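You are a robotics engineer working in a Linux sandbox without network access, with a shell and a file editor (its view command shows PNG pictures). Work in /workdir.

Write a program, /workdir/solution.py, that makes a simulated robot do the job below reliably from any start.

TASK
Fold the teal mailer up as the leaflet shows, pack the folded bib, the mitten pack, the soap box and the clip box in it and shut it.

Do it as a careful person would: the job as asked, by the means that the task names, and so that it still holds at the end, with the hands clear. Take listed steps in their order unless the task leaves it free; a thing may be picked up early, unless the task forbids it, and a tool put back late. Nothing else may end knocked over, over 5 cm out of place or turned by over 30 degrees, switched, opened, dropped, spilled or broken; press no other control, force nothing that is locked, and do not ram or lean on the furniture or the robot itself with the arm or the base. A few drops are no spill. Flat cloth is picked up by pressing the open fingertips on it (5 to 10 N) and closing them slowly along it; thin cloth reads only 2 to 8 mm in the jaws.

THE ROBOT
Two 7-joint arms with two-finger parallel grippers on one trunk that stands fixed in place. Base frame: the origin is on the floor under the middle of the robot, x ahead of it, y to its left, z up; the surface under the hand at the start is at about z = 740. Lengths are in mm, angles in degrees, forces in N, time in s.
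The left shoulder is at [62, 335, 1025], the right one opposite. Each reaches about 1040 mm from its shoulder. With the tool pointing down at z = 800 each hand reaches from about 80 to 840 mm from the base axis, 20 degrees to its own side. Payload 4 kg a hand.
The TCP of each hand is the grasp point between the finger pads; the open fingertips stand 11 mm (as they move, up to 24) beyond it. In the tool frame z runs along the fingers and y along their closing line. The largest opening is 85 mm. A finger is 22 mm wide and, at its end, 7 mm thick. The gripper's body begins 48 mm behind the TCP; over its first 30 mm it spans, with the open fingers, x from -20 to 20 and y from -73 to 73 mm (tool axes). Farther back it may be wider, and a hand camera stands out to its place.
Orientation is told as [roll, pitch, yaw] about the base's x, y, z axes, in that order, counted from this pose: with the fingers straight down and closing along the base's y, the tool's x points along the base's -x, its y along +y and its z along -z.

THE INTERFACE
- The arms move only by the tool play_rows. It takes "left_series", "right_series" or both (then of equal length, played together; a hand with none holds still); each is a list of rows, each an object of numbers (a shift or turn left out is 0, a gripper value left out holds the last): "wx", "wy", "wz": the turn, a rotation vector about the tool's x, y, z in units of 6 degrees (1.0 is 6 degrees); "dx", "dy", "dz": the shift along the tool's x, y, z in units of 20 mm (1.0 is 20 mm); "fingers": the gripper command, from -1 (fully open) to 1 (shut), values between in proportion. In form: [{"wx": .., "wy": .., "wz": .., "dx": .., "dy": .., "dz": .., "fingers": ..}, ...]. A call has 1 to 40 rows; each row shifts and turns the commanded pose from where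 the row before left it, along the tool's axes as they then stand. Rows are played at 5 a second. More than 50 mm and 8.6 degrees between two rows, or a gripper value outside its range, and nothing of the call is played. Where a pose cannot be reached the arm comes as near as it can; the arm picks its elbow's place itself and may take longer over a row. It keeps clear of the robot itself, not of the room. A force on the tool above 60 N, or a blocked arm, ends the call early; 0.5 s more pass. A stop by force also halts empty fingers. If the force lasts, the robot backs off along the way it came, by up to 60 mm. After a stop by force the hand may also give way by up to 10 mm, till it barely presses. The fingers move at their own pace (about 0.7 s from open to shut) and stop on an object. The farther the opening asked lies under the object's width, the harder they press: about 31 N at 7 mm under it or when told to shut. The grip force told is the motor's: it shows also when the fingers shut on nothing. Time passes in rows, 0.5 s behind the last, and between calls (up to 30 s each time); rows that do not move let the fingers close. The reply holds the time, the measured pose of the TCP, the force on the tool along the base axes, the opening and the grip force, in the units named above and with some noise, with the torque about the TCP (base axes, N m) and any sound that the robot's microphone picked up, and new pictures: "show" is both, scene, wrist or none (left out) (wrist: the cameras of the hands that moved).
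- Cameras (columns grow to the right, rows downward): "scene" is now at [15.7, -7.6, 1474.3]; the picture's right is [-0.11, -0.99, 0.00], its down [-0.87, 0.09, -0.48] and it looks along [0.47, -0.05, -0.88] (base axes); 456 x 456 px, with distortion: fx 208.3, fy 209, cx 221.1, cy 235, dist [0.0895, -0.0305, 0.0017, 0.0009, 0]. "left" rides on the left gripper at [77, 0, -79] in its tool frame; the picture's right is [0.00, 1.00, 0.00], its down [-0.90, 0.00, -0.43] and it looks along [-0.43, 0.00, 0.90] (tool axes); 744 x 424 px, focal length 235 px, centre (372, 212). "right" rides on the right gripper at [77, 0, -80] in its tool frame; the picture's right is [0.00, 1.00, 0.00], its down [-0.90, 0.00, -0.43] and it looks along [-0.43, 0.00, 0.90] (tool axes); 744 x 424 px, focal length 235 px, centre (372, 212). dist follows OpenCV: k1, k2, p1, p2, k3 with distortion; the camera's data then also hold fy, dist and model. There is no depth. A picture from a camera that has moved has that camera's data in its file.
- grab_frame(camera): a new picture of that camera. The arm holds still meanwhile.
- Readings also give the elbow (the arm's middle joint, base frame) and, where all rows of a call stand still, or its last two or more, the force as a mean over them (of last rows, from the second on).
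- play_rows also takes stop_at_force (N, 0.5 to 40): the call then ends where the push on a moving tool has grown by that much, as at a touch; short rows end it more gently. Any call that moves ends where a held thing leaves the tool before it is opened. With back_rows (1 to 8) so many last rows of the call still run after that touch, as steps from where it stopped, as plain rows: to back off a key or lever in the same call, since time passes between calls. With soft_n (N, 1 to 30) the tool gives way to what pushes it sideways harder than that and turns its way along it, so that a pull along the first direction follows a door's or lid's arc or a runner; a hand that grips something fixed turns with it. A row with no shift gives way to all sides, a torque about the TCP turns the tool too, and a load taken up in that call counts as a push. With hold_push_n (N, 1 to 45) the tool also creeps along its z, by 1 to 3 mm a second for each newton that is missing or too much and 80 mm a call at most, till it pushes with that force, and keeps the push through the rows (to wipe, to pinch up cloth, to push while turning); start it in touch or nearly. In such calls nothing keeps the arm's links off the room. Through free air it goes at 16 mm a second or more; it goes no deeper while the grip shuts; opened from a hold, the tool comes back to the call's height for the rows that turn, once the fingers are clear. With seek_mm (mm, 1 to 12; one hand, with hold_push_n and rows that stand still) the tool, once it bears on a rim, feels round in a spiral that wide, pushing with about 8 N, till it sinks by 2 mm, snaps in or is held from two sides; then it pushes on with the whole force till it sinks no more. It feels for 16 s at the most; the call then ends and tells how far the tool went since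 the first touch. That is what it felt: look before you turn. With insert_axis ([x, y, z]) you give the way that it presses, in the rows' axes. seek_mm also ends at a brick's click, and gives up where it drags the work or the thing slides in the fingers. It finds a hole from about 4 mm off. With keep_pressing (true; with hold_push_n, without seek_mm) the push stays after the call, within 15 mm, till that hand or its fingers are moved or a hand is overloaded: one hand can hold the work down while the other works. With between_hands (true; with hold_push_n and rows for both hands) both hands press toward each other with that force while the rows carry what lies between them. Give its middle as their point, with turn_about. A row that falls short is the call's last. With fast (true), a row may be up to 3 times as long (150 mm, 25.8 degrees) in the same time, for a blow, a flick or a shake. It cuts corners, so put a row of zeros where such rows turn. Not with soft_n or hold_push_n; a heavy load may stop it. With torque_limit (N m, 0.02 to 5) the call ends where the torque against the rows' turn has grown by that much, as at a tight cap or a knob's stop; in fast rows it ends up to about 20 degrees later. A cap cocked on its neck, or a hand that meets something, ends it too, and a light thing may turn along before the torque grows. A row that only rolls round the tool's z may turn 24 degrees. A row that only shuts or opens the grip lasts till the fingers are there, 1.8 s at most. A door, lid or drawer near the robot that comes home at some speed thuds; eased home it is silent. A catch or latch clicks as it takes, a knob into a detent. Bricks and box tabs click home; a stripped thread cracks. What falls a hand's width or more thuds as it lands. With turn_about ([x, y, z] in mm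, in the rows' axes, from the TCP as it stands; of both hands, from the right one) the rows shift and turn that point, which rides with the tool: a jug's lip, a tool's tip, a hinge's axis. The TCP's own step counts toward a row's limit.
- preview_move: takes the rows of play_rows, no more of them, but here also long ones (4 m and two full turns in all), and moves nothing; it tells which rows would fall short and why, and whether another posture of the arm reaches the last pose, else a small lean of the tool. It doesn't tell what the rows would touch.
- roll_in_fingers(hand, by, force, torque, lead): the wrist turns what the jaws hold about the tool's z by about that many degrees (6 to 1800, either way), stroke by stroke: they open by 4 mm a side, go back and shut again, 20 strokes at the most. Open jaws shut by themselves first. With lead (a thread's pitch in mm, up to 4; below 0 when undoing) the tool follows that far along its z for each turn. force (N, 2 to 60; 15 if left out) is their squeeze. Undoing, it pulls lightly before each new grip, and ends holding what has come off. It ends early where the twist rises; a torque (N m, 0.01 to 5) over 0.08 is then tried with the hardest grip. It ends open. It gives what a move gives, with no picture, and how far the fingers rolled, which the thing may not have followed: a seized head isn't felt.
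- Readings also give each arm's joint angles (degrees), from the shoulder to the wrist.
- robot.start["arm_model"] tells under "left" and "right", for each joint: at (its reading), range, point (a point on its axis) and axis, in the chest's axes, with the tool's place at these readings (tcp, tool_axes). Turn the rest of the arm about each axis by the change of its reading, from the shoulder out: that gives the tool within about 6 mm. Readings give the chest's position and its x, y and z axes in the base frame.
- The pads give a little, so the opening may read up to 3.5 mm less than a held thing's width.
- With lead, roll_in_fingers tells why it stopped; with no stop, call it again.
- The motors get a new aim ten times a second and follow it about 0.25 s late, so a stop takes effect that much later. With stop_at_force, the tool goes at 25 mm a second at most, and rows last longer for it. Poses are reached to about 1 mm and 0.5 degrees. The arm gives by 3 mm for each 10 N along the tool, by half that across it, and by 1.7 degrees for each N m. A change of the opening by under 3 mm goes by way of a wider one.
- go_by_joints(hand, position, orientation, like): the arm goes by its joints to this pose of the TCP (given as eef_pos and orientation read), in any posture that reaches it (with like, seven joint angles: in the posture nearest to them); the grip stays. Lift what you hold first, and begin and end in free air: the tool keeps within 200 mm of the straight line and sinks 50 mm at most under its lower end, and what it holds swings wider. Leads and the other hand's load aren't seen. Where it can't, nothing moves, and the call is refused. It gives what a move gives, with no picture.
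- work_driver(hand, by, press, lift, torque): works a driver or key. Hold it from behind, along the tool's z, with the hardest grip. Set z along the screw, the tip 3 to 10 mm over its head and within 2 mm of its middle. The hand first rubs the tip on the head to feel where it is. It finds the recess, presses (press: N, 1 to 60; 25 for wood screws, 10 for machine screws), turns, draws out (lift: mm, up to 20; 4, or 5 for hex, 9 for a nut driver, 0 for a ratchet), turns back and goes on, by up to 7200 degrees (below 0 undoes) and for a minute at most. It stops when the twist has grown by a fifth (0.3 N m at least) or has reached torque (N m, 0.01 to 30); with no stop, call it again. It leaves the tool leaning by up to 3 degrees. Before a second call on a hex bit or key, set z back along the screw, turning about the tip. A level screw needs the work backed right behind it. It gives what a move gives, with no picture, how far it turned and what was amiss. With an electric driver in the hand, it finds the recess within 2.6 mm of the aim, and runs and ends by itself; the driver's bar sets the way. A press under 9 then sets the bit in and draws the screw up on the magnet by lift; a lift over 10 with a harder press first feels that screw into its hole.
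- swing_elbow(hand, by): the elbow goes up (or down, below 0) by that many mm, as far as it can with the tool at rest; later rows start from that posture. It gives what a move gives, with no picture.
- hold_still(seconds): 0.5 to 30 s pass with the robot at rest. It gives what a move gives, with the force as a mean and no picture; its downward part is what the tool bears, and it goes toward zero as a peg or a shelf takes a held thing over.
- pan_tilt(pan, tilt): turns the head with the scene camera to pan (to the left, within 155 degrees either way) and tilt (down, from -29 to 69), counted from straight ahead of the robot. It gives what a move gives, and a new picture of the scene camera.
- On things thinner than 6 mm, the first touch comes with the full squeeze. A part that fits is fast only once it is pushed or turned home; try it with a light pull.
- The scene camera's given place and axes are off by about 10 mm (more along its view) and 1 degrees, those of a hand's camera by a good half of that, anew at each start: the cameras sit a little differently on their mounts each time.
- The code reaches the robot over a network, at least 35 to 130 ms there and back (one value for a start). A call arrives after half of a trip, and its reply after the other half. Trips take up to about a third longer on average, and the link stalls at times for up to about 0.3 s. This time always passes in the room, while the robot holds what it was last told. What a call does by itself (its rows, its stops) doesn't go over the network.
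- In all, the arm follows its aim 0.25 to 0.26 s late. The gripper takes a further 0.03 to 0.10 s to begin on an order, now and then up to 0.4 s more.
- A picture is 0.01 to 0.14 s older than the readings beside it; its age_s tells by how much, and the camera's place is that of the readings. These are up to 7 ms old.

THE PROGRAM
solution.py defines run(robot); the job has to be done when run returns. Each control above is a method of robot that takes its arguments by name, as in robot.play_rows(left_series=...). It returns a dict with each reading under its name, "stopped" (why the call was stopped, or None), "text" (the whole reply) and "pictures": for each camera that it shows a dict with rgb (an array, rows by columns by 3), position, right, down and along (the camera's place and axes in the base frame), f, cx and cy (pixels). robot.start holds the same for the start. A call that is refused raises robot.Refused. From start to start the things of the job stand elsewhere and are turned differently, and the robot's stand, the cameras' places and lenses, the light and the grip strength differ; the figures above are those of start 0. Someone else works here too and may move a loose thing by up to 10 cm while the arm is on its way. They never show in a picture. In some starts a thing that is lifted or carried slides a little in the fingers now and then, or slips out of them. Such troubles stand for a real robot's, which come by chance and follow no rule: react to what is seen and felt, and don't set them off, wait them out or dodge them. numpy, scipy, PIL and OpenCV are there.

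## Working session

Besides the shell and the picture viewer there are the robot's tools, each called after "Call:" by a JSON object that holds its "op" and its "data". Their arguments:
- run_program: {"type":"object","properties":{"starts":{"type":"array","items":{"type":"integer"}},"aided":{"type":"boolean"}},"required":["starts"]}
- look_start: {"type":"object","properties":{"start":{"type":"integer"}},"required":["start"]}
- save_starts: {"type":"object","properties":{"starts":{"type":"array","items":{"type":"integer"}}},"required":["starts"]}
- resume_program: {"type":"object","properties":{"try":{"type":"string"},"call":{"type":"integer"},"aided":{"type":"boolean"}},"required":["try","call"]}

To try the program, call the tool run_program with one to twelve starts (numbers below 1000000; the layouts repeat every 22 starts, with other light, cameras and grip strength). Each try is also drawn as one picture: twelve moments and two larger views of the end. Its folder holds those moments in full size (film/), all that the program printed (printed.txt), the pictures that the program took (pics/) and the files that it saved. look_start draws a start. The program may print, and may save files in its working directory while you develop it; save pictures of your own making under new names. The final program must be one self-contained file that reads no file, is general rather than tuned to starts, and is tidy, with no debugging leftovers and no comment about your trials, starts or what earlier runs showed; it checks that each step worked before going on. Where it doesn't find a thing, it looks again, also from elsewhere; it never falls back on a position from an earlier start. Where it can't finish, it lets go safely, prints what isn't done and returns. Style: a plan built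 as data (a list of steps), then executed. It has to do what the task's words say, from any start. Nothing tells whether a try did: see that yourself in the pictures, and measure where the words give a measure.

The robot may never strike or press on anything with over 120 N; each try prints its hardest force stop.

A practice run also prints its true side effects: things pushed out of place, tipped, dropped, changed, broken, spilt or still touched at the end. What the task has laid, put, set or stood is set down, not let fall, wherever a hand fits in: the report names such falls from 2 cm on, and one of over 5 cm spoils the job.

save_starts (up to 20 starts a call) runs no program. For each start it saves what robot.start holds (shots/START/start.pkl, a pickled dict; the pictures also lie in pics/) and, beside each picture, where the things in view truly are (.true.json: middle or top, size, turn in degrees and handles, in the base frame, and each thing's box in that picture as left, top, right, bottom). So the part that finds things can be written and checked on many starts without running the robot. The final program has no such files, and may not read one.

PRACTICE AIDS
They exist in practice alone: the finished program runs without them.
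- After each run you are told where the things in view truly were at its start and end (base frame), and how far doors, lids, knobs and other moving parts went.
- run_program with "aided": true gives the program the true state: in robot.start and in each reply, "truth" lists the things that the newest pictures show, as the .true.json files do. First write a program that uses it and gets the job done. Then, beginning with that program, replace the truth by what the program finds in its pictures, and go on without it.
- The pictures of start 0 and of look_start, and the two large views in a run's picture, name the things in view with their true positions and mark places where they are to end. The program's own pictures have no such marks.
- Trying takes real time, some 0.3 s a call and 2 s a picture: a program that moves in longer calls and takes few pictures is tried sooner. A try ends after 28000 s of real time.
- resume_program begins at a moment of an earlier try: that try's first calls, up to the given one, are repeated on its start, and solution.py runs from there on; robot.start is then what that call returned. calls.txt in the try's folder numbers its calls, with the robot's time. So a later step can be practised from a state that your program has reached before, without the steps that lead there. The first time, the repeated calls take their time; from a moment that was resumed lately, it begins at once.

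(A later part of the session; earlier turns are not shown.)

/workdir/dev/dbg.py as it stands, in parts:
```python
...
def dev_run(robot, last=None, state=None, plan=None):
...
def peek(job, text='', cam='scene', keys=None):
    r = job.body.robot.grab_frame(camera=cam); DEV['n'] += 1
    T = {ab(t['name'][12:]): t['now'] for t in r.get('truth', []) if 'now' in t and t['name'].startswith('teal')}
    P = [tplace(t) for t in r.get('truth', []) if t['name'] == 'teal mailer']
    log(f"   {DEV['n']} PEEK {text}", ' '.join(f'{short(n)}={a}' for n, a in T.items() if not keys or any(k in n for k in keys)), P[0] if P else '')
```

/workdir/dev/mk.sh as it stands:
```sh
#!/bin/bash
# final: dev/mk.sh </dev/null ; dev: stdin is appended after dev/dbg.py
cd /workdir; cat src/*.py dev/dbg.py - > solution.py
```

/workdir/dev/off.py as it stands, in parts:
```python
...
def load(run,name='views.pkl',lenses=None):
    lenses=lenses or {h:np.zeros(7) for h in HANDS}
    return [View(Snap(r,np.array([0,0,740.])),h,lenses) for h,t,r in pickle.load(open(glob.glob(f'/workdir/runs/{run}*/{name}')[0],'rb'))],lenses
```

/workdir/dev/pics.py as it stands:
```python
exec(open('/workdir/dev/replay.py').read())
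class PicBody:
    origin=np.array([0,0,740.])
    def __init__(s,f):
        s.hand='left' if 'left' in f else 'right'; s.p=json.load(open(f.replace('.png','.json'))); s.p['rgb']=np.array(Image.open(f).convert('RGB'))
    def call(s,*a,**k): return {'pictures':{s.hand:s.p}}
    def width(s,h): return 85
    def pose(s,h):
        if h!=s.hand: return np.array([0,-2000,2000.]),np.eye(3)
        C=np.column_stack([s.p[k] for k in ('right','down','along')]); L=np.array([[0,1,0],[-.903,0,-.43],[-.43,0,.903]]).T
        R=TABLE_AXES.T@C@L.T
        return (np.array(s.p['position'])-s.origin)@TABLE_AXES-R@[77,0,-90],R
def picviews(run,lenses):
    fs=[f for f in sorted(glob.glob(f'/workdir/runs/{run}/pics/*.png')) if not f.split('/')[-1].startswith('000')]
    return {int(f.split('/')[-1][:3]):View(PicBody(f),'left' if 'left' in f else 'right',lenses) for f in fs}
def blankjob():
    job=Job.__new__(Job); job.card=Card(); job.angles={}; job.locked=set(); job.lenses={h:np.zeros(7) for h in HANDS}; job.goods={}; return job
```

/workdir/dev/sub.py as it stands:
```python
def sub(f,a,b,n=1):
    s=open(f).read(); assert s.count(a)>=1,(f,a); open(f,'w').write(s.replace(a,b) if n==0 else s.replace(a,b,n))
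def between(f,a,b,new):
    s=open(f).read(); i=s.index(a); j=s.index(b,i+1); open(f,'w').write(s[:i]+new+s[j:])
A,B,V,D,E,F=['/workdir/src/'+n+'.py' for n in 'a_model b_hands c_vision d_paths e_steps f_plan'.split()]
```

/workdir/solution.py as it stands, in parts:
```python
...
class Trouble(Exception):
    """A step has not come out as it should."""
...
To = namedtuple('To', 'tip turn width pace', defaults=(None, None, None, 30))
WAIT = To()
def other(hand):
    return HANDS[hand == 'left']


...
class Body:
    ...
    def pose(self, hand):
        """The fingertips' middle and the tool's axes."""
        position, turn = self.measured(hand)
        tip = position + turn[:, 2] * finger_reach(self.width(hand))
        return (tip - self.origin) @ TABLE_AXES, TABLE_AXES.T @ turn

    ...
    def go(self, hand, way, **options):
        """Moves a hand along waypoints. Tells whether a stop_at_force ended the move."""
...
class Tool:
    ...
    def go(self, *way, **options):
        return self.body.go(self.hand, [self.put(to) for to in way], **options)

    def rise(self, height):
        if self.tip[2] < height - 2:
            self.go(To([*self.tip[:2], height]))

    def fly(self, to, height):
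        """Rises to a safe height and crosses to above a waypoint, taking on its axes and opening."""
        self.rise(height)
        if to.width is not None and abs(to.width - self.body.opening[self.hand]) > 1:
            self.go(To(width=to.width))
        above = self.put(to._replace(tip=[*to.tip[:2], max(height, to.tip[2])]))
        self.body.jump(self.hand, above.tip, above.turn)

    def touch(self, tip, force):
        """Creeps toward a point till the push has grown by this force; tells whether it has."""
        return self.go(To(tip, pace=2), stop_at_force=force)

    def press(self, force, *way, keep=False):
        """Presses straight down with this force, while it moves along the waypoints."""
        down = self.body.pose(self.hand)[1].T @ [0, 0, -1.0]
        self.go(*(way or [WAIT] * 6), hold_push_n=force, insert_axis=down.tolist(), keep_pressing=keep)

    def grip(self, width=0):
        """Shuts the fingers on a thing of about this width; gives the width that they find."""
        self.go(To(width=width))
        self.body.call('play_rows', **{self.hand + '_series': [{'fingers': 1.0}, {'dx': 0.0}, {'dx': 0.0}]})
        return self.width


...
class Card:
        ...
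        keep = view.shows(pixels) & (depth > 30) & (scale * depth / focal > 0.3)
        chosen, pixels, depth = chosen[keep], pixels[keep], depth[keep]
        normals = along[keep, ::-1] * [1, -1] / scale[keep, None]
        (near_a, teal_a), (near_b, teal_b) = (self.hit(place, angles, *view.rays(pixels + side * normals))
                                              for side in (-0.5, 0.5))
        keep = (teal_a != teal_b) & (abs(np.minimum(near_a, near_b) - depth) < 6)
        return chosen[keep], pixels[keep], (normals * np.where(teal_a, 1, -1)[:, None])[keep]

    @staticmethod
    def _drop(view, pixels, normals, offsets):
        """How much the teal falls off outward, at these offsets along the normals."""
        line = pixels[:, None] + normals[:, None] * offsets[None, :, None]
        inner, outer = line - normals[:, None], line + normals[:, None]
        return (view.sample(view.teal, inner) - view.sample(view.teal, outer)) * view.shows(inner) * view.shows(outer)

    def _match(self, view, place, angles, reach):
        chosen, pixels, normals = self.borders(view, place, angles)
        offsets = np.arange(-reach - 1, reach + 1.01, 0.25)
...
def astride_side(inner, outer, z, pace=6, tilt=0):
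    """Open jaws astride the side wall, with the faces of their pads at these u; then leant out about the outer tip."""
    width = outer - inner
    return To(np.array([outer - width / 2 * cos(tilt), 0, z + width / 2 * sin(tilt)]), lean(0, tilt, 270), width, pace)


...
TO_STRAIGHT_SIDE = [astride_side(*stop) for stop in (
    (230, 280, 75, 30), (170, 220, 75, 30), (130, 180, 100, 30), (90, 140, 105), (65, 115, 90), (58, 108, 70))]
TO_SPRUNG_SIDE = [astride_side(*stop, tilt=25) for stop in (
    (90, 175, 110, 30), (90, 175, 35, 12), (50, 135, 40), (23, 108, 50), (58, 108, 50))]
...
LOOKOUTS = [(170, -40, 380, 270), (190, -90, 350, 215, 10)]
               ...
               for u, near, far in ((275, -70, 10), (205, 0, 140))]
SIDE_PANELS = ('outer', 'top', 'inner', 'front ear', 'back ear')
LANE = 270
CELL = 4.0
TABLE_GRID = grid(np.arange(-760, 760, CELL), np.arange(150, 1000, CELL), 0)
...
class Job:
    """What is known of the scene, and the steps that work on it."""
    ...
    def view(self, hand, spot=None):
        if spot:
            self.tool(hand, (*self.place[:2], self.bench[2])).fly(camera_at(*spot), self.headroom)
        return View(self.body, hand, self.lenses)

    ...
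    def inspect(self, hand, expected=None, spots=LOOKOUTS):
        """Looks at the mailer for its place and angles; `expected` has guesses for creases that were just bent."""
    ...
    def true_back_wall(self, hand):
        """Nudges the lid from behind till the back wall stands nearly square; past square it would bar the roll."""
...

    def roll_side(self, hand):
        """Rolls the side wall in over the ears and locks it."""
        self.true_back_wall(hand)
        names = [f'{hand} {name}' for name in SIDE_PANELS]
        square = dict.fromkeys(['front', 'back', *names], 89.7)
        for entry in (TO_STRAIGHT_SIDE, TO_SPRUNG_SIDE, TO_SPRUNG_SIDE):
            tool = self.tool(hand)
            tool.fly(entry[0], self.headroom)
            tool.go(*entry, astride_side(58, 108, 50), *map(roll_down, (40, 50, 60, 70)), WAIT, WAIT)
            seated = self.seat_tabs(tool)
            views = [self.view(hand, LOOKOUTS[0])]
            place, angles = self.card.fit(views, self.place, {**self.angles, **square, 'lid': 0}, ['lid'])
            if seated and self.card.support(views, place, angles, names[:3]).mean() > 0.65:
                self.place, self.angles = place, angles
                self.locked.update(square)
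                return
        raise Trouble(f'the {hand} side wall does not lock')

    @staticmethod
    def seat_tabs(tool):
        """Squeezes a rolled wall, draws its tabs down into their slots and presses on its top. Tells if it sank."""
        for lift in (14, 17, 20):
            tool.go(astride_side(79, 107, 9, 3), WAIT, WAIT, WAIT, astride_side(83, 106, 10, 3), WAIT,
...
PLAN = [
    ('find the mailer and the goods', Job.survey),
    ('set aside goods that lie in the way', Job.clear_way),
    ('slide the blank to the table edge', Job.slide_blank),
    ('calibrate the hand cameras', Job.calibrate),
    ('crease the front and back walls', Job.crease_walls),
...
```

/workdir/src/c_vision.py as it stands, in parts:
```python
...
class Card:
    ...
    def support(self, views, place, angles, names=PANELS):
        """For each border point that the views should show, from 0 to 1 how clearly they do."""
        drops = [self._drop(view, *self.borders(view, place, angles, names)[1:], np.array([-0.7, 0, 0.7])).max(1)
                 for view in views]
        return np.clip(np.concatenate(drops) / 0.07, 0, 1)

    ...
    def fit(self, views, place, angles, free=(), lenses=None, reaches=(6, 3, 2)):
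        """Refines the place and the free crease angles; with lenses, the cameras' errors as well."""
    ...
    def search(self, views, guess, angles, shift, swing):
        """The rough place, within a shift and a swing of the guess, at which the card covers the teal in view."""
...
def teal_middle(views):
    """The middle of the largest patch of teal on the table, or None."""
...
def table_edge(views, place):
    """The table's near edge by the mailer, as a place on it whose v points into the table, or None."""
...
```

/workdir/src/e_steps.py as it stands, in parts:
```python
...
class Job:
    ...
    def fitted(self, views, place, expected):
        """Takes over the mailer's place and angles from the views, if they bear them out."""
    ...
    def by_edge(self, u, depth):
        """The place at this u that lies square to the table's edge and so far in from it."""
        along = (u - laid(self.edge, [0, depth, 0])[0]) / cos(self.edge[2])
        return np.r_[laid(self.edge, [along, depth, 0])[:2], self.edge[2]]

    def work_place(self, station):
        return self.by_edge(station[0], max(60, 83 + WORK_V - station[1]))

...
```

```bash
cd /workdir; cat > /tmp/s63.py <<'P'
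exec(open('/workdir/dev/pics.py').read())
job=blankjob(); V=picviews('068_start63',job.lenses)
views=[V[n] for n in (59,61,64,67,71,73,76,79)]
mid=teal_middle(views); g=job.card.search(views,np.r_[mid[0],mid[1]-70,0],{},32,16)
p,_=job.card.fit(views,g,{},lenses=job.lenses,reaches=(10,6,3,2,1.5)); print(p,job.lenses,job.card.support(views,p,{}).mean())
edge=table_edge([V[n] for n in (3,4,8,9)],p); print('edge',edge)
job.edge=edge; job.station=job.by_edge(0,83); job.place=job.work_place(job.station); print(job.station,job.place)
job.angles={'front':90,'back':88,'right front ear':92,'right back ear':91,'right outer':38,'left front ear':92,'left back ear':90,'left outer':43}
g=job.card.search([V[233]],job.place,job.angles,48,16)
print(job.fitted([V[233]],g,{}),job.place,job.angles)
print(job.fitted([V[240]],job.place,{'back':88}),job.place,job.angles)
s=pickle.load(open('/workdir/runs/067_start23/s14.pkl','rb')); print(s['job'].keys(), s['job']['grips'], s['body'])
pickle.dump(dict(place=job.place,angles=job.angles,lenses=job.lenses,edge=edge,station=job.station),open('/tmp/j63.pkl','wb'))
P
python /tmp/s63.py
```

```text
[-42.9 499.6  -0.3] {'left': array([ 3.1,  1.9,  0.3,  0.5, -0.1,  0.5, -0.2]), 'right': array([-0.5,  3.8, -0.8, -0. ,  0.2,  0.4, -0.7])} 0.97328097
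edge [-42.9 419.6   0. ]
[  0.  502.6   0. ] [  0. 510.   0.]
True [-36.7 512.6  -1.7] {'front': np.float64(88.99324164141228), 'back': np.float64(77.31527234544718), 'right front ear': np.float64(88.46564080512432), 'right back ear': np.float64(89.93222876138162), 'right outer': np.float64(57.98326848037345), 'left front ear': np.float64(91.286649022015), 'left back ear': np.float64(86.57005909753369), 'left outer': np.float64(42.88379015466534)}
True [-37.2 511.7  -2.1] {'front': np.float64(89.6391056115863), 'back': np.float64(91.93539374986499), 'right front ear': np.float64(89.83222156008576), 'right back ear': np.float64(91.32039414116781), 'right outer': np.float64(46.77734029632221), 'left front ear': np.float64(91.99466364662943), 'left back ear': np.float64(87.3467769956211), 'left outer': np.float64(42.103800383506545)}
dict_keys(['lenses', 'place', 'angles', 'locked', 'edge', 'station', 'bare', 'room', 'goods', 'grips', 'carrier']) {'right': (array([ 36.6, 450.9,  37.9]), array([[ 1.,  0.,  0.],
       [ 0., -1.,  0.],
       [ 0.,  0., -1.]]), 2.7, 8)} {'origin': array([  0.,   0., 740.]), 'aim': {'left': (array([ 546.9,  206.9, 1041. ]), array([[-1.,  0., -0.],
       [ 0.,  1.,  0.],
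       [ 0.,  0., -1.]])), 'right': (array([450.9, -36.6, 802.1]), array([[ 0., -1.,  0.],
       [-1., -0.,  0.],
       [-0.,  0., -1.]]))}, 'opening': {'left': 85.0, 'right': 0.0}}
```

```bash
cd /workdir; cat > dev/e63.py <<'P'
def roll_test(job, hand='left', entries=(TO_STRAIGHT_SIDE,)):
    keys=['left','back','front','lid']
    for entry in entries:
        tool = job.tool(hand)
        peek(job,'before','left')
        tool.fly(entry[0], job.headroom)
        tool.go(*entry, astride_side(58, 108, 50)); peek(job,'astride','scene',keys)
        tool.go(*map(roll_down, (40, 50, 60, 70)), WAIT, WAIT); peek(job,'rolled','scene',keys)
        lift=14
        tool.go(astride_side(79, 107, 9, 3), WAIT, WAIT, WAIT); peek(job,'79','scene',keys)
        tool.go(astride_side(83, 106, 10, 3), WAIT, astride_side(95, 105, lift, 3), WAIT, WAIT); peek(job,'95','scene',keys)
        tool.grip(); peek(job,'grip','scene',keys)
        tool.go(To([100, 0, lift - 9], pace=2), WAIT, WAIT); peek(job,'down','scene',keys)
        tool.go(To([100, 0, lift - 3], pace=3))
        tool.go(To(width=30), WAIT, WAIT); peek(job,'open','scene',keys)
        tool.go(To([100, 0, 85]), To(width=0), WAIT, WAIT); peek(job,'up','left',keys)
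        for force in (25, 32):
            tool.go(To([100, 0, 74])); tool.touch([100, 0, 50], force); peek(job,'pressed','scene',keys)
        tool.rise(130)
        job.view(hand, LOOKOUTS[0]); peek(job,'end','left')
def setup(job):
    job.place=np.array([-37.2,511.7,-2.1]); job.lenses.update({'left': np.array([ 3.1,  1.9,  0.3,  0.5, -0.1,  0.5, -0.2]), 'right': np.array([-0.5,  3.8, -0.8, -0. ,  0.2,  0.4, -0.7])})
    job.angles={'front':90,'back':91.9,'right front ear':90,'right back ear':91,'right outer':47,'left front ear':92,'left back ear':87,'left outer':42}
    job.edge=np.array([-42.9,419.6,0]); job.station=np.array([0,502.6,0]); job.body.opening['right']=0
    tip,turn=job.body.pose('right'); job.grips['right']=To(tip,turn,2.7,8)
    job.inspect('left',spots=[None])
def run(robot):
    dev_run(robot,None,None,[('setup',setup),('roll',roll_test)])
P
dev/mk.sh < dev/e63.py; python -c "import runpy; runpy.run_path('solution.py')"
```

```text
(no output)
```

Call:
{"op": "resume_program", "data": {"try": "068_start63", "call": 200, "aided": true}}

```text
start 63: the program ran to its end; ended at 848 s after 34 calls; force stops 0; side effects: gift mailer front is still touched; picture: runs/069_start63/film.png
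truly, at the start (base frame, mm): teal mailer middle [575.0, 16.0, 741.0], turned -117.0 degrees; folded bib middle [603.0, 438.0, 748.0], turned 95.0 degrees; teal mailer inside top [578.0, 15.0, 743.0], turned -117.0 degrees; mitten pack middle [714.0, 301.0, 748.0], turned 83.0 degrees; soap box middle [506.0, -314.0, 749.0], turned -2.0 degrees; clip box middle [581.0, -236.0, 748.0], turned -106.0 degrees; teal mailer right wall top middle [498.0, -135.0, 741.0], turned to 0.0 degrees (shut 90.0, open 0.0); teal mailer right inner wall middle [482.0, -166.0, 741.0], turned to 0.0 degrees (shut 90.0, open 0.0); teal mailer right outer wall middle [514.0, -104.0, 741.0], turned to -0.0 degrees (shut 90.0, open 0.0); teal mailer right back ear middle [598.0, -138.0, 741.0], turned to 0.0 degrees (shut 90.0, open 0.0); teal mailer right front ear middle [436.0, -56.0, 741.0], turned to -0.0 degrees (shut 90.0, open 0.0); teal mailer right lid wing middle [686.0, -169.0, 741.0], turned to 0.0 degrees (shut 90.0, open 0.0); teal mailer back wall middle [657.0, -25.0, 741.0], turned to -0.0 degrees (shut 90.0, open 0.0); teal mailer front wall middle [493.0, 58.0, 741.0], turned to 0.0 degrees (shut 90.0, open 0.0); teal mailer lid middle [737.0, -66.0, 741.0], turned to -0.0 degrees (shut 90.0, open 0.0); teal mailer left front ear middle [551.0, 171.0, 741.0], turned to -0.0 degrees (shut 90.0, open 0.0)
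truly, at the end (base frame, mm): teal mailer middle [512.0, 36.0, 744.0], turned -92.0 degrees; folded bib middle [603.0, 438.0, 748.0], turned 95.0 degrees; teal mailer inside top [516.0, 36.0, 745.0], turned -92.0 degrees; mitten pack middle [714.0, 301.0, 748.0], turned 83.0 degrees; soap box middle [506.0, -314.0, 749.0], turned -2.0 degrees; clip box middle [581.0, -236.0, 748.0], turned -106.0 degrees; teal mailer right front ear middle [475.0, -62.0, 776.0], turned to 90.7 degrees (shut 90.0, open 0.0); teal mailer front wall middle [451.0, 39.0, 775.0], turned to 88.9 degrees (shut 90.0, open 0.0); teal mailer right outer wall middle [508.0, -90.0, 766.0], turned to 41.0 degrees (shut 90.0, open 0.0); teal mailer right wall top middle [508.0, -116.0, 790.0], turned to 1.1 degrees (shut 90.0, open 0.0); teal mailer right back ear middle [545.0, -65.0, 777.0], turned to 87.5 degrees (shut 90.0, open 0.0); teal mailer right inner wall middle [507.0, -141.0, 813.0], turned to 1.2 degrees (shut 90.0, open 0.0); teal mailer back wall middle [575.0, 35.0, 775.0], turned to 85.6 degrees (shut 90.0, open 0.0); teal mailer right lid wing middle [578.0, -79.0, 867.0], turned to 0.2 degrees (shut 90.0, open 0.0); teal mailer lid middle [582.0, 36.0, 865.0], turned to 0.9 degrees (shut 90.0, open 0.0); teal mailer left front ear middle [481.0, 138.0, 773.0], turned to 89.5 degrees (shut 90.0, open 0.0)
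truly, parts that move: teal mailer right wall top turns from 90 (shut) to 0 (open) degrees: 0 at the start, 0 to 8 on the way, 1.1 at the end; teal mailer right inner wall turns from 90 (shut) to 0 (open) degrees: 0 at the start, 0 to 7.1 on the way, 1.2 at the end; teal mailer right outer wall turns from 90 (shut) to 0 (open) degrees: -0 at the start, -0 to 41.9 on the way, 41 at the end; teal mailer right back ear turns from 90 (shut) to 0 (open) degrees: 0 at the start, -28 to 147.5 on the way, 87.5 at the end; teal mailer right front ear turns from 90 (shut) to 0 (open) degrees: -0 at the start, -0 to 152.9 on the way, 90.7 at the end; teal mailer right lid wing turns from 90 (shut) to 0 (open) degrees: 0 at the start, 0 to 0.3 on the way, 0.2 at the end; teal mailer back wall turns from 90 (shut) to 0 (open) degrees: -0 at the start, -0.1 to 148.1 on the way, 85.6 at the end; teal mailer front wall turns from 90 (shut) to 0 (open) degrees: 0 at the start, 0 to 89.4 on the way, 88.9 at the end
done 69s
```

```bash
cd /workdir; cut -c1-230 runs/069_start63/log.txt
```

```text
STEP 0 setup call 0 real 0s
   1 FIT True sup 0.93/500 [-36.9 512.4  -2. ] err[1.1 1.4 0. ] t3 Fr=89/87 Ba=87/88 RFE=90/91 RBE=90/88 RO=47/41 LFE=92/89 LBE=86 LO=41 (2.8s)
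STEP 1 roll call 0 real 4s
   2 PEEK before RFE=90.8 Fr=87.3 RO=41.1 RT=1.2 RBE=87.7 RI=1.2 Ba=87.8 RW=0.2 Li=1.4 LFE=89.4 [-38. 511.  -2.]
3 805s play l tip[170.2  36.2 289.9] F[-1.1 -0.3 -1. ] w49.8 j7 153 oF[-0.3 -0.4  0.3] 
4 808s go_b l tip[255.2  -0.4 288.3] F[-0.2 -0.9  0.2] w49.8 j7 146 oF[-0.9 -0.   0.8] 
5 815s play l tip[82.9 -0.5 51.3] F[0.  0.4 3.1] w50.8 j7 117 oF[ 0.6  1.2 -2. ] 
   6 PEEK astride LT=96.2 LI=16.0 LO=90.4 RFE=90.8 LFE=90.0 LBE=90.0 Fr=87.6 LW=0.2 [-37. 512.  -2.]
7 818s play l tip[90.8  0.5 15.8] F[-1.1 -1.   1.6] w28.5 j7 115 oF[-0.4 -0.  -0.3] 
   8 PEEK rolled LI=59.9 LO=90.2 LT=98.8 LFE=89.8 LBE=89.8 RFE=90.8 Fr=87.7 RBE=87.6 [-37. 511.  -2.]
9 820s play l tip[91.3  0.2 11.5] F[-3.5 -0.8  5.4] w28.9 j7 115 oF[-2.3  0.6 -1.2] 
   10 PEEK 79 LI=60.9 LO=90.0 LT=98.7 LBE=89.6 LFE=89.6 RFE=90.8 Fr=87.9 RBE=87.6 [-38. 511.  -2.]
11 822s play l tip[100.3  -0.6  12.9] F[ 2.   0.5 -1.3] w9.6 j7 116 oF[ 2.2 -0.9  0.9] 
   12 PEEK 95 LI=107.7 LO=89.9 LT=72.4 LBE=89.6 LFE=89.6 RFE=90.7 Fr=87.8 RBE=87.5 [-37. 510.  -2.]
13 823s play l tip[100.5  -0.3  12.9] F[2.5 1.7 0. ] w9.3 j7 116 oF[ 1.  -0.3  0. ] 
14 824s play l tip[100.5  -0.3  12.9] F[1.3 0.5 0.1] w9.3 j7 116 oF[ 2.1 -0.5  0.6] 
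   15 PEEK grip LI=107.7 LO=90.0 LT=72.5 LBE=89.6 LFE=89.6 RFE=90.7 Fr=87.7 RBE=87.5 [-37. 510.  -2.]
16 826s play l tip[100.    0.3  12. ] F[ 4.5 -4.2 17. ] w9.3 j7 115 oF[ 1.2 -0.3 -2.5] 
   17 PEEK down LI=107.4 LO=90.3 LT=72.7 LBE=89.8 LFE=89.8 RFE=90.7 Fr=88.0 RBE=87.5 [-37. 511.  -2.]
18 828s play l tip[100.    0.5  12.4] F[2.1 0.2 6.1] w9.3 j7 116 oF[ 1.3 -0.7 -0.8] 
19 830s play l tip[99.6  0.2 11.5] F[ 1.3 -0.1 -0.4] w30.1 j7 116 oF[-1.  -0.5  0.7] 
   20 PEEK open LI=101.8 LO=89.7 LT=77.4 LBE=89.5 LFE=89.5 RFE=90.7 Fr=87.3 RBE=87.5 [-38. 511.  -2.]
21 833s play l tip[99.9 -0.1 83.8] F[-0.4 -0.4 -0.5] w0.1 j7 120 oF[0.4 0.4 1. ] 
   22 PEEK up LT=77.8 RFE=90.7 LI=101.4 LO=89.7 LW=0.2 Fr=87.3 LFE=89.5 LBE=89.5 [-38. 511.  -2.]
23 834s play l tip[99.7 -0.  73. ] F[ 0.1 -0.2 -0.9] w0.1 j7 120 oF[-0.7 -0.2 -0.4] 
24 837s play l tip[99.  -0.5 65.5] F[-1.3 -0.4  0.9] w0.1 j7 120 oF[0.4 0.4 0.4] heard: click, click | stopped in row 12 (left hand): the force on the tool changed by as much as was asked; the commanded pose now lies on the row's 
   25 PEEK pressed LT=92.9 RFE=90.7 LI=86.5 LO=89.5 LBE=89.5 LFE=89.5 Fr=88.9 LW=0.2 [-36. 512.  -2.]
26 838s play l tip[101.   -0.1  73.4] F[-0.7  0.1  0.1] w0.1 j7 120 oF[-1.   0.2  0.3] 
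27 841s play l tip[100.3   0.5  65.1] F[ 3.3 -6.3 28.9] w0.1 j7 120 oF[-0.7  1.5 -1.7] 
   28 PEEK pressed LT=93.5 RFE=90.7 LO=90.4 LI=86.5 LBE=90.1 LFE=90.0 LW=0.2 Fr=89.0 [-36. 512.  -2.]
29 842s play l tip[100.9   1.3 129.8] F[-0.2 -0.6 -0.5] w0.1 j7 124 oF[-0.1 -0.2 -0.1] 
30 844s play l tip[102.7   0.1 288.9] F[ 0.4 -0.2  0.1] w0.1 j7 132 oF[-0.3 -0.9  0.5] 
31 846s play l tip[101.7   1.6 288.4] F[ 0.4  0.5 -0.1] w85.1 j7 132 oF[ 0.6 -0.4  1. ] 
32 848s go_b l tip[169.8  37.1 290.5] F[0.2 0.1 0.4] w85.1 j7 153 oF[-0.1 -0.2 -0.2] 
   34 PEEK end RFE=90.7 Fr=88.9 RO=41.0 RT=1.1 RBE=87.5 RI=1.2 Ba=85.6 RW=0.2 Li=0.9 LFE=89.5 [-36. 512.  -2.]
```

```bash
cd /workdir; for d in runs/058_* runs/067_*; do echo -n "$d: "; awk '/^STEP/{s=$2} /FIT/{ if (s>=5 && s<=17) {match($0,/ t[0-9]+ /); printf "%s:%s", s, substr($0,RSTART+2,RLENGTH-2)} } END{print ""}' $d/log.txt; done; grep -A26 "^STEP 13" runs/058_start13/log.txt | cut -c1-200
```

```text
runs/058_start0: 5:0 6:0 7:0 8:1 9:1 10:1 11:0 12:0 13:0 14:0 14:0 15:1 16:0 17:0 
runs/058_start12: 5:0 6:0 7:1 8:0 9:0 10:0 11:0 12:1 13:0 14:0 14:0 15:0 16:0 17:0 
runs/058_start13: 5:0 6:0 7:0 8:1 9:1 10:1 11:0 12:1 13:0 14:0 14:0 15:0 16:0 17:0 
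runs/058_start14: 5:0 6:0 7:0 8:0 9:0 10:1 11:1 12:1 13:0 14:0 14:0 15:0 16:0 17:0 
runs/058_start15: 5:0 6:1 7:1 8:1 9:1 10:1 11:1 12:2 13:1 14:1 14:0 15:1 16:0 17:0 
runs/058_start16: 5:0 6:0 7:0 8:0 9:0 10:0 11:1 12:1 13:1 14:1 14:1 15:1 16:0 17:0 
runs/058_start17: 5:0 6:0 7:0 8:0 9:0 10:0 11:1 12:1 13:1 14:1 14:0 15:0 16:0 17:0 
runs/058_start19: 5:0 6:0 7:0 8:1 9:1 10:1 11:1 12:1 13:1 14:1 14:1 15:1 16:0 17:0 
runs/058_start2: 5:0 6:1 7:1 8:1 9:1 10:1 11:0 12:0 13:0 14:0 14:0 15:0 16:0 17:0 
runs/058_start20: 5:0 6:0 7:0 8:0 9:0 10:0 11:1 12:1 13:1 14:1 14:0 15:1 16:0 17:0 
runs/058_start8: 5:0 6:0 7:0 8:0 9:0 10:0 11:0 12:0 13:1 14:1 14:0 15:0 16:0 17:0 
runs/058_start9: 5:0 6:1 7:1 8:0 9:0 10:0 11:0 12:1 13:1 14:1 14:1 15:1 16:0 17:0 
runs/067_start23: 5:0 6:1 7:1 8:1 9:1 10:1 11:0 12:0 13:0 14:0 15:0 17:0 
runs/067_start24: 5:0 6:1 7:1 8:1 9:1 10:1 11:0 12:0 13:0 14:0 15:0 17:0 
runs/067_start26: 5:0 6:1 7:1 8:0 9:0 10:0 11:0 12:1 13:1 14:1 15:1 17:0 
runs/067_start27: 5:0 6:0 7:0 8:1 9:1 10:1 11:1 12:1 13:1 14:1 15:1 17:0 
runs/067_start28: 5:0 6:0 7:1 8:1 9:1 10:1 11:0 12:0 13:0 14:0 15:0 17:0 
runs/067_start29: 5:0 6:0 7:0 8:1 9:1 10:0 11:0 12:1 13:1 14:1 15:0 17:0 
runs/067_start32: 5:0 6:0 7:0 8:1 9:1 10:1 11:1 12:1 13:0 14:0 15:0 17:0 
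runs/067_start33: 5:0 6:0 7:1 8:0 9:0 10:0 11:0 12:0 13:0 14:0 15:0 17:0 
runs/067_start35: 5:0 6:0 7:0 8:0 9:0 10:0 11:1 12:2 13:2 14:2 15:1 17:0 
runs/067_start37: 
runs/067_start40: 5:0 6:1 7:1 8:1 9:1 10:1 11:0 12:1 13:0 14:0 15:0 17:0 
runs/067_start43: 5:0 6:0 7:0 8:0 9:1 10:1 11:0 12:1 13:1 14:1 15:1 17:0 
STEP 13 raise the left side wall call 211 real 1174s
213 832s play l tip[171.   35.5 290.7] F[ 0.6  0.7 -0.1] w0.0 j7 148 oF[-0.6  1.   1.2] 
214 835s go_b l tip[264.6 -40.2 281.2] F[-0.8  0.   0.3] w0.0 j7 116 oF[0.4 0.  0.4] 
215 838s play r tip[ 74.4 -34.2  84.8] F[-1.1 -0.2  0.5] w3.1 j7 -127 oF[-0.1  0.   0.8] 
216 842s play l tip[208.9 -38.2  37.7] F[ 1.   0.2 -0.3] w0.0 j7 131 oF[ 1.9 -0.9  2.4] 
217 845s play r tip[ 74.8 -60.6  36.5] F[0.9 0.4 2.5] w3.2 j7 -144 oF[ 1.1 -0.7 -0.1] 
218 852s play l tip[250.2 -29.3 151. ] F[ 0.1 -0.  -0.4] w0.0 j7 119 oF[ 0.3 -0.1  2.5] 
219 854s play l tip[248.1 -30.  282.7] F[-0.3 -0.2  0.6] w0.0 j7 109 oF[0.8 0.2 2.7] 
220 856s play l tip[249.4 -29.7 282.4] F[-0.5 -0.5  0.2] w85.2 j7 109 oF[-0.4  0.6  2.7] 
221 859s go_b l tip[169.7  36.7 290.3] F[-0.3  0.3 -0.1] w85.2 j7 148 oF[-0.2 -0.6  2.5] 
   222 FIT True sup 0.96/520 [  6.  516.9  -1. ] err[-0.   0.9  0. ] t0 Fr=90/90 Ba=79/79 RFE=90/89 RBE=92/89 RO=42/41 LFE=91/89 LBE=87 LO=43 (6.1s)
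STEP 14 roll the left side wall in call 221 real 1235s
223 866s play l tip[169.9  35.6 289.9] F[-0.1  0.4 -0.9] w0.0 j7 148 oF[-0.6 -0.8  2.8] 
224 870s go_b l tip[199.7 144.7 284.5] F[-0.3 -0.2  0.2] w0.0 j7 81 oF[0.4 0.2 2.9] 
225 876s play l tip[228.8 104.6 235.3] F[-0.9  0.3  0. ] w0.0 j7 87 oF[-0.1 -1.1  1.6] 
226 877s play l tip[226.7 103.4 284.2] F[0.4 0.1 0.6] w0.0 j7 85 oF[-0.4 -0.1  2.4] 
227 879s play l tip[228.  104.3 284.4] F[-0.5 -0.4  0. ] w85.3 j7 85 oF[ 1.1 -1.1  2.1] 
228 883s go_b l tip[169.8  37.1 289.9] F[-0.  -1.3  0.5] w85.3 j7 148 oF[-0.3 -0.1  1.9] 
   229 FIT True sup 0.96/480 [  4.8 517.5  -0.6] err[-1.2  1.5  0.4] t0 Fr=90/90 Ba=93/92 RFE=90/89 RBE=91/89 RO=36/41 LFE=92/89 LBE=90 LO=42 (5.6s)
230 888s play l tip[168.4  37.4 290.4] F[-0.3 -0.7 -0.4] w49.8 j7 148 oF[-0.6 -0.4  2.7] 
231 889s go_b l tip[255.2  -0.4 289.3] F[ 0.1 -0.3  0.9] w49.8 j7 156 oF[ 0.6 -0.5  2.7] 
232 898s play l tip[86.4 -0.2 24.8] F[ 1.2 -2.9 12.1] w42.7 j7 129 oF[-0.7  0.2  0.8] 
233 900s play l tip[87.  -0.1 21.5] F[-4.5 -1.2 10.3] w41.5 j7 129 oF[-0.1  1.3  0.4] 
234 903s play l tip[98.5 -1.5 12.6] F[-0.7  0.7  0.8] w10.0 j7 129 oF[-0.6 -0.6  1.2] stopped in row 13 (left hand): the held thing left the tool; the commanded pose is now the measured one
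235 904s play l tip[99.7 -0.1 13.7] F[-3.1 -1.1 -0.2] w9.0 j7 129 oF[-2.1  0.7 -0.2] 
236 910s play l tip[99.7 -0.1 13.7] F[-2.4 -0.8  0. ] w9.0 j7 129 oF[-3.3  2.   1.7] 
237 911s play l tip[99.7 -0.1 13.7] F[-2.7 -1.7  0.6] w9.0 j7 129 oF[-3.1  0.8  0.4] 
```

```bash
cd /workdir; python - <<'P'
exec(open('dev/sub.py').read())
between(E,"    def roll_side(self, hand):","    @staticmethod\n    def seat_tabs",'''    def roll_side(self, hand):
        """Rolls the side wall in over the ears and locks it, while the other hand sets the mailer down flat."""
        names = [f'{hand} {name}' for name in SIDE_PANELS]
        square = dict.fromkeys(['front', 'back', *names], 89.7)
        for entry in [TO_STRAIGHT_SIDE] + [TO_SPRUNG_SIDE] * 3:
            self.true_back_wall(hand)
            self.tool(other(hand)).press(5)
            tool = self.tool(hand)
            tool.fly(entry[0], self.headroom)
            tool.go(*entry, astride_side(58, 108, 50), *map(roll_down, (40, 50, 60, 70)), WAIT, WAIT)
            seated = self.seat_tabs(tool)
            views = [self.view(hand, LOOKOUTS[0])]
            place, angles = self.card.fit(views, self.place, {**self.angles, **square, 'lid': 0}, ['lid'])
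            if seated and self.card.support(views, place, angles, names[:3]).mean() > 0.65:
                self.place, self.angles = place, angles
                self.locked.update(square)
                return
            self.angles.update(zip(names, SPRUNG_SIDE))
            self.fitted(views, self.place, {})
        raise Trouble(f'the {hand} side wall does not lock')

''')
sub(E,"SIDE_PANELS = ('outer', 'top', 'inner', 'front ear', 'back ear')\n","SIDE_PANELS = ('outer', 'top', 'inner', 'front ear', 'back ear')\nSPRUNG_SIDE = (52, 40, 70)\n")
P
python - <<'P'
s=open('/workdir/dev/e63.py').read()
s=s[:s.index('def run(')]+'''
def test(job):
    real=Job.seat_tabs; n=[0]
    def seat(tool):
        n[0]+=1; peek(job,'rolled','scene')
        if n[0]==1:
            tool.go(astride_side(79, 107, 9, 3), WAIT, WAIT, WAIT, astride_side(83, 106, 10, 3), WAIT)
            tool.go(To(width=30), WAIT, WAIT, To([100, 0, 85]), To(width=0), WAIT, WAIT)
            tool.go(To([100, 0, 74])); tool.touch([100, 0, 50], 32); tool.rise(130); return False
        r=real(tool); peek(job,'seated','left'); return r
    Job.seat_tabs=staticmethod(seat)
    job.angles['back']=88
    job.roll_side('left')
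    Job.seat_tabs=staticmethod(real)
def run(robot):
    dev_run(robot,None,None,[('setup',setup),('roll',test)]+PLAN[15:18])
'''
open('/workdir/dev/e63b.py','w').write(s)
P
dev/mk.sh < dev/e63b.py; python -c "import runpy; runpy.run_path('solution.py')"
```

```text
(no output)
```

Call:
{"op": "resume_program", "data": {"try": "068_start63", "call": 200, "aided": true}}

```text
start 63: the program ran to its end; ended at 985 s after 69 calls; force stops 0; side effects: none; picture: runs/070_start63/film.png
truly, at the start (base frame, mm): teal mailer middle [575.0, 16.0, 741.0], turned -117.0 degrees; folded bib middle [603.0, 438.0, 748.0], turned 95.0 degrees; teal mailer inside top [578.0, 15.0, 743.0], turned -117.0 degrees; mitten pack middle [714.0, 301.0, 748.0], turned 83.0 degrees; soap box middle [506.0, -314.0, 749.0], turned -2.0 degrees; clip box middle [581.0, -236.0, 748.0], turned -106.0 degrees; teal mailer right wall top middle [498.0, -135.0, 741.0], turned to 0.0 degrees (shut 90.0, open 0.0); teal mailer right inner wall middle [482.0, -166.0, 741.0], turned to 0.0 degrees (shut 90.0, open 0.0); teal mailer right outer wall middle [514.0, -104.0, 741.0], turned to -0.0 degrees (shut 90.0, open 0.0); teal mailer right back ear middle [598.0, -138.0, 741.0], turned to 0.0 degrees (shut 90.0, open 0.0); teal mailer right front ear middle [436.0, -56.0, 741.0], turned to -0.0 degrees (shut 90.0, open 0.0); teal mailer right lid wing middle [686.0, -169.0, 741.0], turned to 0.0 degrees (shut 90.0, open 0.0); teal mailer back wall middle [657.0, -25.0, 741.0], turned to -0.0 degrees (shut 90.0, open 0.0); teal mailer front wall middle [493.0, 58.0, 741.0], turned to 0.0 degrees (shut 90.0, open 0.0); teal mailer lid middle [737.0, -66.0, 741.0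], turned to -0.0 degrees (shut 90.0, open 0.0); teal mailer left front ear middle [551.0, 171.0, 741.0], turned to -0.0 degrees (shut 90.0, open 0.0)
truly, at the end (base frame, mm): teal mailer middle [514.0, 36.0, 741.0], turned -92.0 degrees; folded bib middle [603.0, 438.0, 748.0], turned 95.0 degrees; teal mailer inside top [518.0, 36.0, 743.0], turned -92.0 degrees; mitten pack middle [714.0, 301.0, 748.0], turned 83.0 degrees; soap box middle [506.0, -314.0, 749.0], turned -2.0 degrees; clip box middle [581.0, -236.0, 748.0], turned -106.0 degrees; teal mailer left lid wing middle [586.0, 150.0, 864.0], turned to 0.2 degrees (shut 90.0, open 0.0); teal mailer right lid wing middle [580.0, -81.0, 864.0], turned to 0.2 degrees (shut 90.0, open 0.0); teal mailer tuck flap middle [588.0, 34.0, 950.0], turned to 0.6 degrees (shut 90.0, open 0.0); teal mailer lid middle [583.0, 34.0, 863.0], turned to 0.5 degrees (shut 90.0, open 0.0); teal mailer right wall top middle [511.0, -64.0, 805.0], turned to 90.4 degrees (shut 90.0, open 0.0); teal mailer left wall top middle [517.0, 137.0, 804.0], turned to 92.2 degrees (shut 90.0, open 0.0); teal mailer right back ear middle [547.0, -65.0, 774.0], turned to 89.5 degrees (shut 90.0, open 0.0); teal mailer left back ear middle [553.0, 135.0, 774.0], turned to 89.5 degrees (shut 90.0, open 0.0); teal mailer right outer wall middle [511.0, -67.0, 773.0], turned to 89.5 degrees (shut 90.0, open 0.0); teal mailer left outer wall middle [517.0, 140.0, 773.0], turned to 89.6 degrees (shut 90.0, open 0.0)
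truly, parts that move: teal mailer right wall top turns from 90 (shut) to 0 (open) degrees: 0 at the start, 0 to 98.1 on the way, 90.4 at the end; teal mailer right inner wall turns from 90 (shut) to 0 (open) degrees: 0 at the start, 0 to 109.8 on the way, 88.9 at the end; teal mailer right outer wall turns from 90 (shut) to 0 (open) degrees: -0 at the start, -0 to 90.3 on the way, 89.5 at the end; teal mailer right back ear turns from 90 (shut) to 0 (open) degrees: 0 at the start, 0 to 89.8 on the way, 89.5 at the end; teal mailer right front ear turns from 90 (shut) to 0 (open) degrees: -0 at the start, -0 to 90.8 on the way, 89.5 at the end; teal mailer right lid wing turns from 90 (shut) to 0 (open) degrees: 0 at the start, 0 to 0.2 on the way, 0.2 at the end; teal mailer back wall turns from 90 (shut) to 0 (open) degrees: -0 at the start, -0 to 87.8 on the way, 85.8 at the end; teal mailer front wall turns from 90 (shut) to 0 (open) degrees: 0 at the start, 0 to 89.9 on the way, 89.5 at the end
done 228s
```

```bash
cd /workdir; cut -c1-200 runs/070_start63/log.txt | grep -v "w85\.[0-9] j7\|go_b"
```

```text
STEP 0 setup call 0 real 0s
   1 FIT True sup 0.92/501 [-36.9 512.4  -2. ] err[1.1 1.4 0. ] t3 Fr=89/87 Ba=87/88 RFE=90/91 RBE=90/88 RO=47/41 LFE=92/89 LBE=86 LO=42 (2.9s)
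STEP 1 roll call 0 real 4s
2 806s play r tip[ 73.6 -62.1  34.4] F[ 0.  -0.8  2.3] w2.9 j7 -147 oF[ 0.   0.  -0.1] 
3 807s play l tip[170.   36.2 290. ] F[ 0.1 -0.   0.6] w50.0 j7 153 oF[ 0.9 -0.5  2.9] 
5 818s play l tip[85.9 -0.6 20.3] F[0.  0.3 1.2] w39.3 j7 115 oF[-0.2  0.6  1.5] stopped in row 40 (left hand): the held thing left the tool; the commanded pose is now the measured one
6 820s play l tip[92.3  0.7 16.1] F[-1.3  0.2 -0.1] w28.2 j7 116 oF[-1.3  0.6  0.1] 
   7 PEEK rolled LI=60.5 LO=90.1 LT=98.8 LBE=89.7 LFE=89.7 RFE=90.8 Fr=89.5 RO=41.1 RT=1.2 RBE=87.6 [-37. 512.  -2.]
8 823s play l tip[92.6  1.4 12.4] F[-3.7 -0.7  4. ] w25.7 j7 116 oF[-3.1  0.4  0.1] 
9 827s play l tip[99.9 -0.4 84.8] F[-0.7 -0.1  0.2] w0.1 j7 120 oF[ 0.6 -0.7  0.4] 
10 828s play l tip[99.9 -0.5 74.4] F[ 0.   0.5 -0.3] w0.1 j7 120 oF[ 0.5 -0.7  0. ] 
11 831s play l tip[96.9 -0.  65.3] F[ 0.2 -7.8 28.2] w0.1 j7 119 oF[-0.6  1.3 -1.1] 
12 832s play l tip[ 97.4   0.  130.6] F[-0.2  0.1  0.4] w0.1 j7 123 oF[0.5 0.  1.5] 
13 834s play l tip[ 99.1  -0.6 289.2] F[-0.2  0.  -1.6] w0.1 j7 132 oF[ 0.3 -0.3 -0.3] 
   16 FIT True sup 0.87/407 [-36.8 512.9  -1.9] err[0.2 0.9 0.1] t0 Fr=89/90 Ba=87/86 RFE=90/91 RBE=89/88 RO=36/41 LFE=93/89 LBE=86 LO=51 LT=37 LI=58 (3.0s)
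17 843s play r tip[ 73.6 -62.   34.2] F[ 1.  -1.7  6.9] w2.9 j7 -147 oF[-0.3 -0.7  0.3] 
19 855s play l tip[87.5 -1.4 19.7] F[-1.1  0.1  0.9] w37.4 j7 116 oF[ 1.7 -1.   6.5] 
20 857s play l tip[91.5 -1.1 15.1] F[-1.6 -0.7  0.1] w28.6 j7 116 oF[ 1.1 -0.6  6. ] 
   21 PEEK rolled LI=64.9 LO=89.0 LT=93.9 LFE=89.5 LBE=89.4 RFE=90.7 Fr=89.6 RO=41.0 RT=1.1 RBE=87.6 [-37. 512.  -2.]
22 860s play l tip[100.   -0.5  12.5] F[ 2.1  0.7 -2.5] w9.3 j7 117 oF[ 1.5 -1.6  6.1] 
23 861s play l tip[100.1  -0.4  12.6] F[ 0.1  0.9 -3.8] w9.3 j7 117 oF[ 2.8 -1.3  6.8] 
24 862s play l tip[100.2  -0.4  12.6] F[ 1.   0.1 -2.7] w9.3 j7 117 oF[ 1.6 -1.9  6.7] 
25 865s play l tip[100.1  -0.7  11. ] F[ 1.1  0.5 -1.3] w9.3 j7 117 oF[ 1.4 -0.2  5.6] 
26 869s play l tip[99.3 -0.6 86.3] F[-0.6 -0.2 -0.3] w0.0 j7 121 oF[1.6 0.5 5.8] 
27 870s play l tip[99.8 -1.2 75.4] F[ 1.1 -1.1 -0.3] w0.0 j7 121 oF[ 0.9 -0.5  5.8] 
28 873s play l tip[99.4 -0.5 65.4] F[0.7 0.4 2.4] w0.0 j7 120 oF[ 0.1 -0.2  0.3] heard: click, click | stopped in row 12 (left hand): the force on the tool changed by as much as was asked; the command
29 874s play l tip[100.7   0.  129.8] F[-0.1  0.5  0.2] w0.0 j7 124 oF[ 0.4 -1.2 -0.4] 
   30 PEEK seated RFE=90.7 LW=0.2 Fr=89.3 RO=41.0 LT=92.3 RT=1.1 RBE=87.5 LI=87.1 LO=89.6 RI=1.1 [-37. 513.  -2.]
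31 876s play l tip[102.1  -0.3 286.9] F[ 0.8  0.5 -0.3] w0.0 j7 132 oF[0.2 0.8 1.4] 
STEP 2 pass the front wall to the left hand call 33 real 104s
35 882s play l tip[171.5  35.9 290.5] F[-0.5  0.2  0.8] w34.6 j7 153 oF[0.1 0.  1. ] 
37 899s play l tip[ 75.  -60.3  37.7] F[-0.2  1.1  1. ] w34.6 j7 -136 oF[ 0.4 -0.8  0.4] 
38 901s play l tip[ 75.1 -60.7  36.3] F[ 0.8 -1.   0.7] w3.6 j7 -136 oF[-0.4  1.8 -0.2] 
39 902s play l tip[ 74.7 -60.9  36.4] F[ 1.7 -1.6  0.7] w3.1 j7 -136 oF[1.5 1.9 1.1] 
40 903s play l tip[ 74.7 -60.8  36.4] F[ 2.5 -1.9 -0.3] w3.1 j7 -136 oF[2.7 2.5 1.2] 
41 905s play r tip[ 72.8 -61.2  34.4] F[0.1 0.  0.8] w35.9 j7 -147 oF[-0.7  0.3 -0.2] 
42 906s play r tip[ 74.  -58.4 129.6] F[ 0.7  0.1 -0.5] w35.9 j7 -144 oF[-0.4  0.4  2.5] 
43 908s play r tip[ 71.1 -60.2 288.3] F[0.3 0.7 0.8] w35.9 j7 -139 oF[ 0.1 -0.2  0.6] 
44 909s play r tip[ 72.3 -60.2 287.8] F[ 0.  -0.9  0. ] w84.9 j7 -139 oF[-0.7 -0.2 -0.4] 
   46 FIT True sup 0.89/426 [-36.7 516.9  -2.8] err[-0.7  2.9 -0.8] t1 Ba=90/85 Li=-5/1 RFE=92/91 RBE=89 RO=42 (2.2s)
STEP 3 roll the right side wall in call 45 real 159s
47 928s play l tip[ 71.7 -64.6  36.1] F[-0.7  0.2  4. ] w2.9 j7 -136 oF[-0.1  0.1 -0.3] 
48 929s play r tip[170.4  36.3 289.7] F[-0.   0.5  0.1] w49.9 j7 141 oF[-0.5  0.3  3.4] 
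50 939s play r tip[87.7  1.  18.6] F[-0.1 -0.7  2.4] w34.9 j7 123 oF[ 2.  -0.9  4.8] 
51 941s play r tip[91.2 -0.1 14.5] F[-1.3  0.9  1.8] w28.4 j7 123 oF[ 0.1 -1.   3.9] 
52 944s play r tip[100.   -0.4  12.2] F[ 0.2  0.3 -1.8] w10.6 j7 123 oF[ 1.3 -0.7  6.2] 
53 945s play r tip[100.5  -0.2  11.9] F[ 1.6 -0.9 -1.6] w9.4 j7 123 oF[ 0.2 -1.1  6.3] 
54 946s play r tip[100.5  -0.2  11.9] F[ 2.8  0.6 -0.5] w9.4 j7 123 oF[ 2.  -0.9  4.5] 
55 948s play r tip[99.9  1.  11.6] F[ 3.8 -1.2  2.6] w9.4 j7 123 oF[2.6 0.2 5. ] 
56 953s play r tip[100.3   0.7  84.1] F[ 0.1 -0.6  0.9] w0.2 j7 126 oF[ 0.8 -0.9  5.1] 
57 954s play r tip[100.2  -1.1  72.8] F[ 0.1 -0.7 -0.9] w0.2 j7 126 oF[-0.4  0.2  4.5] 
58 957s play r tip[98.8  0.9 65.6] F[ 0.1 -1.7  2.4] w0.2 j7 125 oF[ 0.5 -0.6  0.2] heard: click, click | stopped in row 12 (right hand): the force on the tool changed by as much as was asked; the com
59 958s play r tip[ 99.2  -0.2 130. ] F[-0.5  0.6 -0.4] w0.2 j7 127 oF[-0.5  0.2  0.1] 
60 960s play r tip[ 98.4   0.2 287.3] F[-0.1 -0.2  0.1] w0.2 j7 132 oF[-0.4  0.8 -0.3] 
STEP 4 let go of the front wall call 62 real 214s
64 966s play l tip[ 70.7 -64.   35.8] F[-0.3  1.2  0. ] w35.8 j7 -137 oF[-0.4 -0.2 -0.8] 
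65 967s play l tip[ 70.7 -64.7 129.3] F[-0.2 -0.7  0.2] w35.8 j7 -132 oF[ 0.3 -0.1  0. ] 
66 969s play l tip[ 70.8 -66.  288.5] F[-0.1  0.1 -0.5] w35.8 j7 -127 oF[0.6 0.2 0.4] 
   69 FIT True sup 0.91/331 [-37.  515.4  -1.3] err[-1.   1.4  0.7] t0 Li=-4/0 (1.8s)
```

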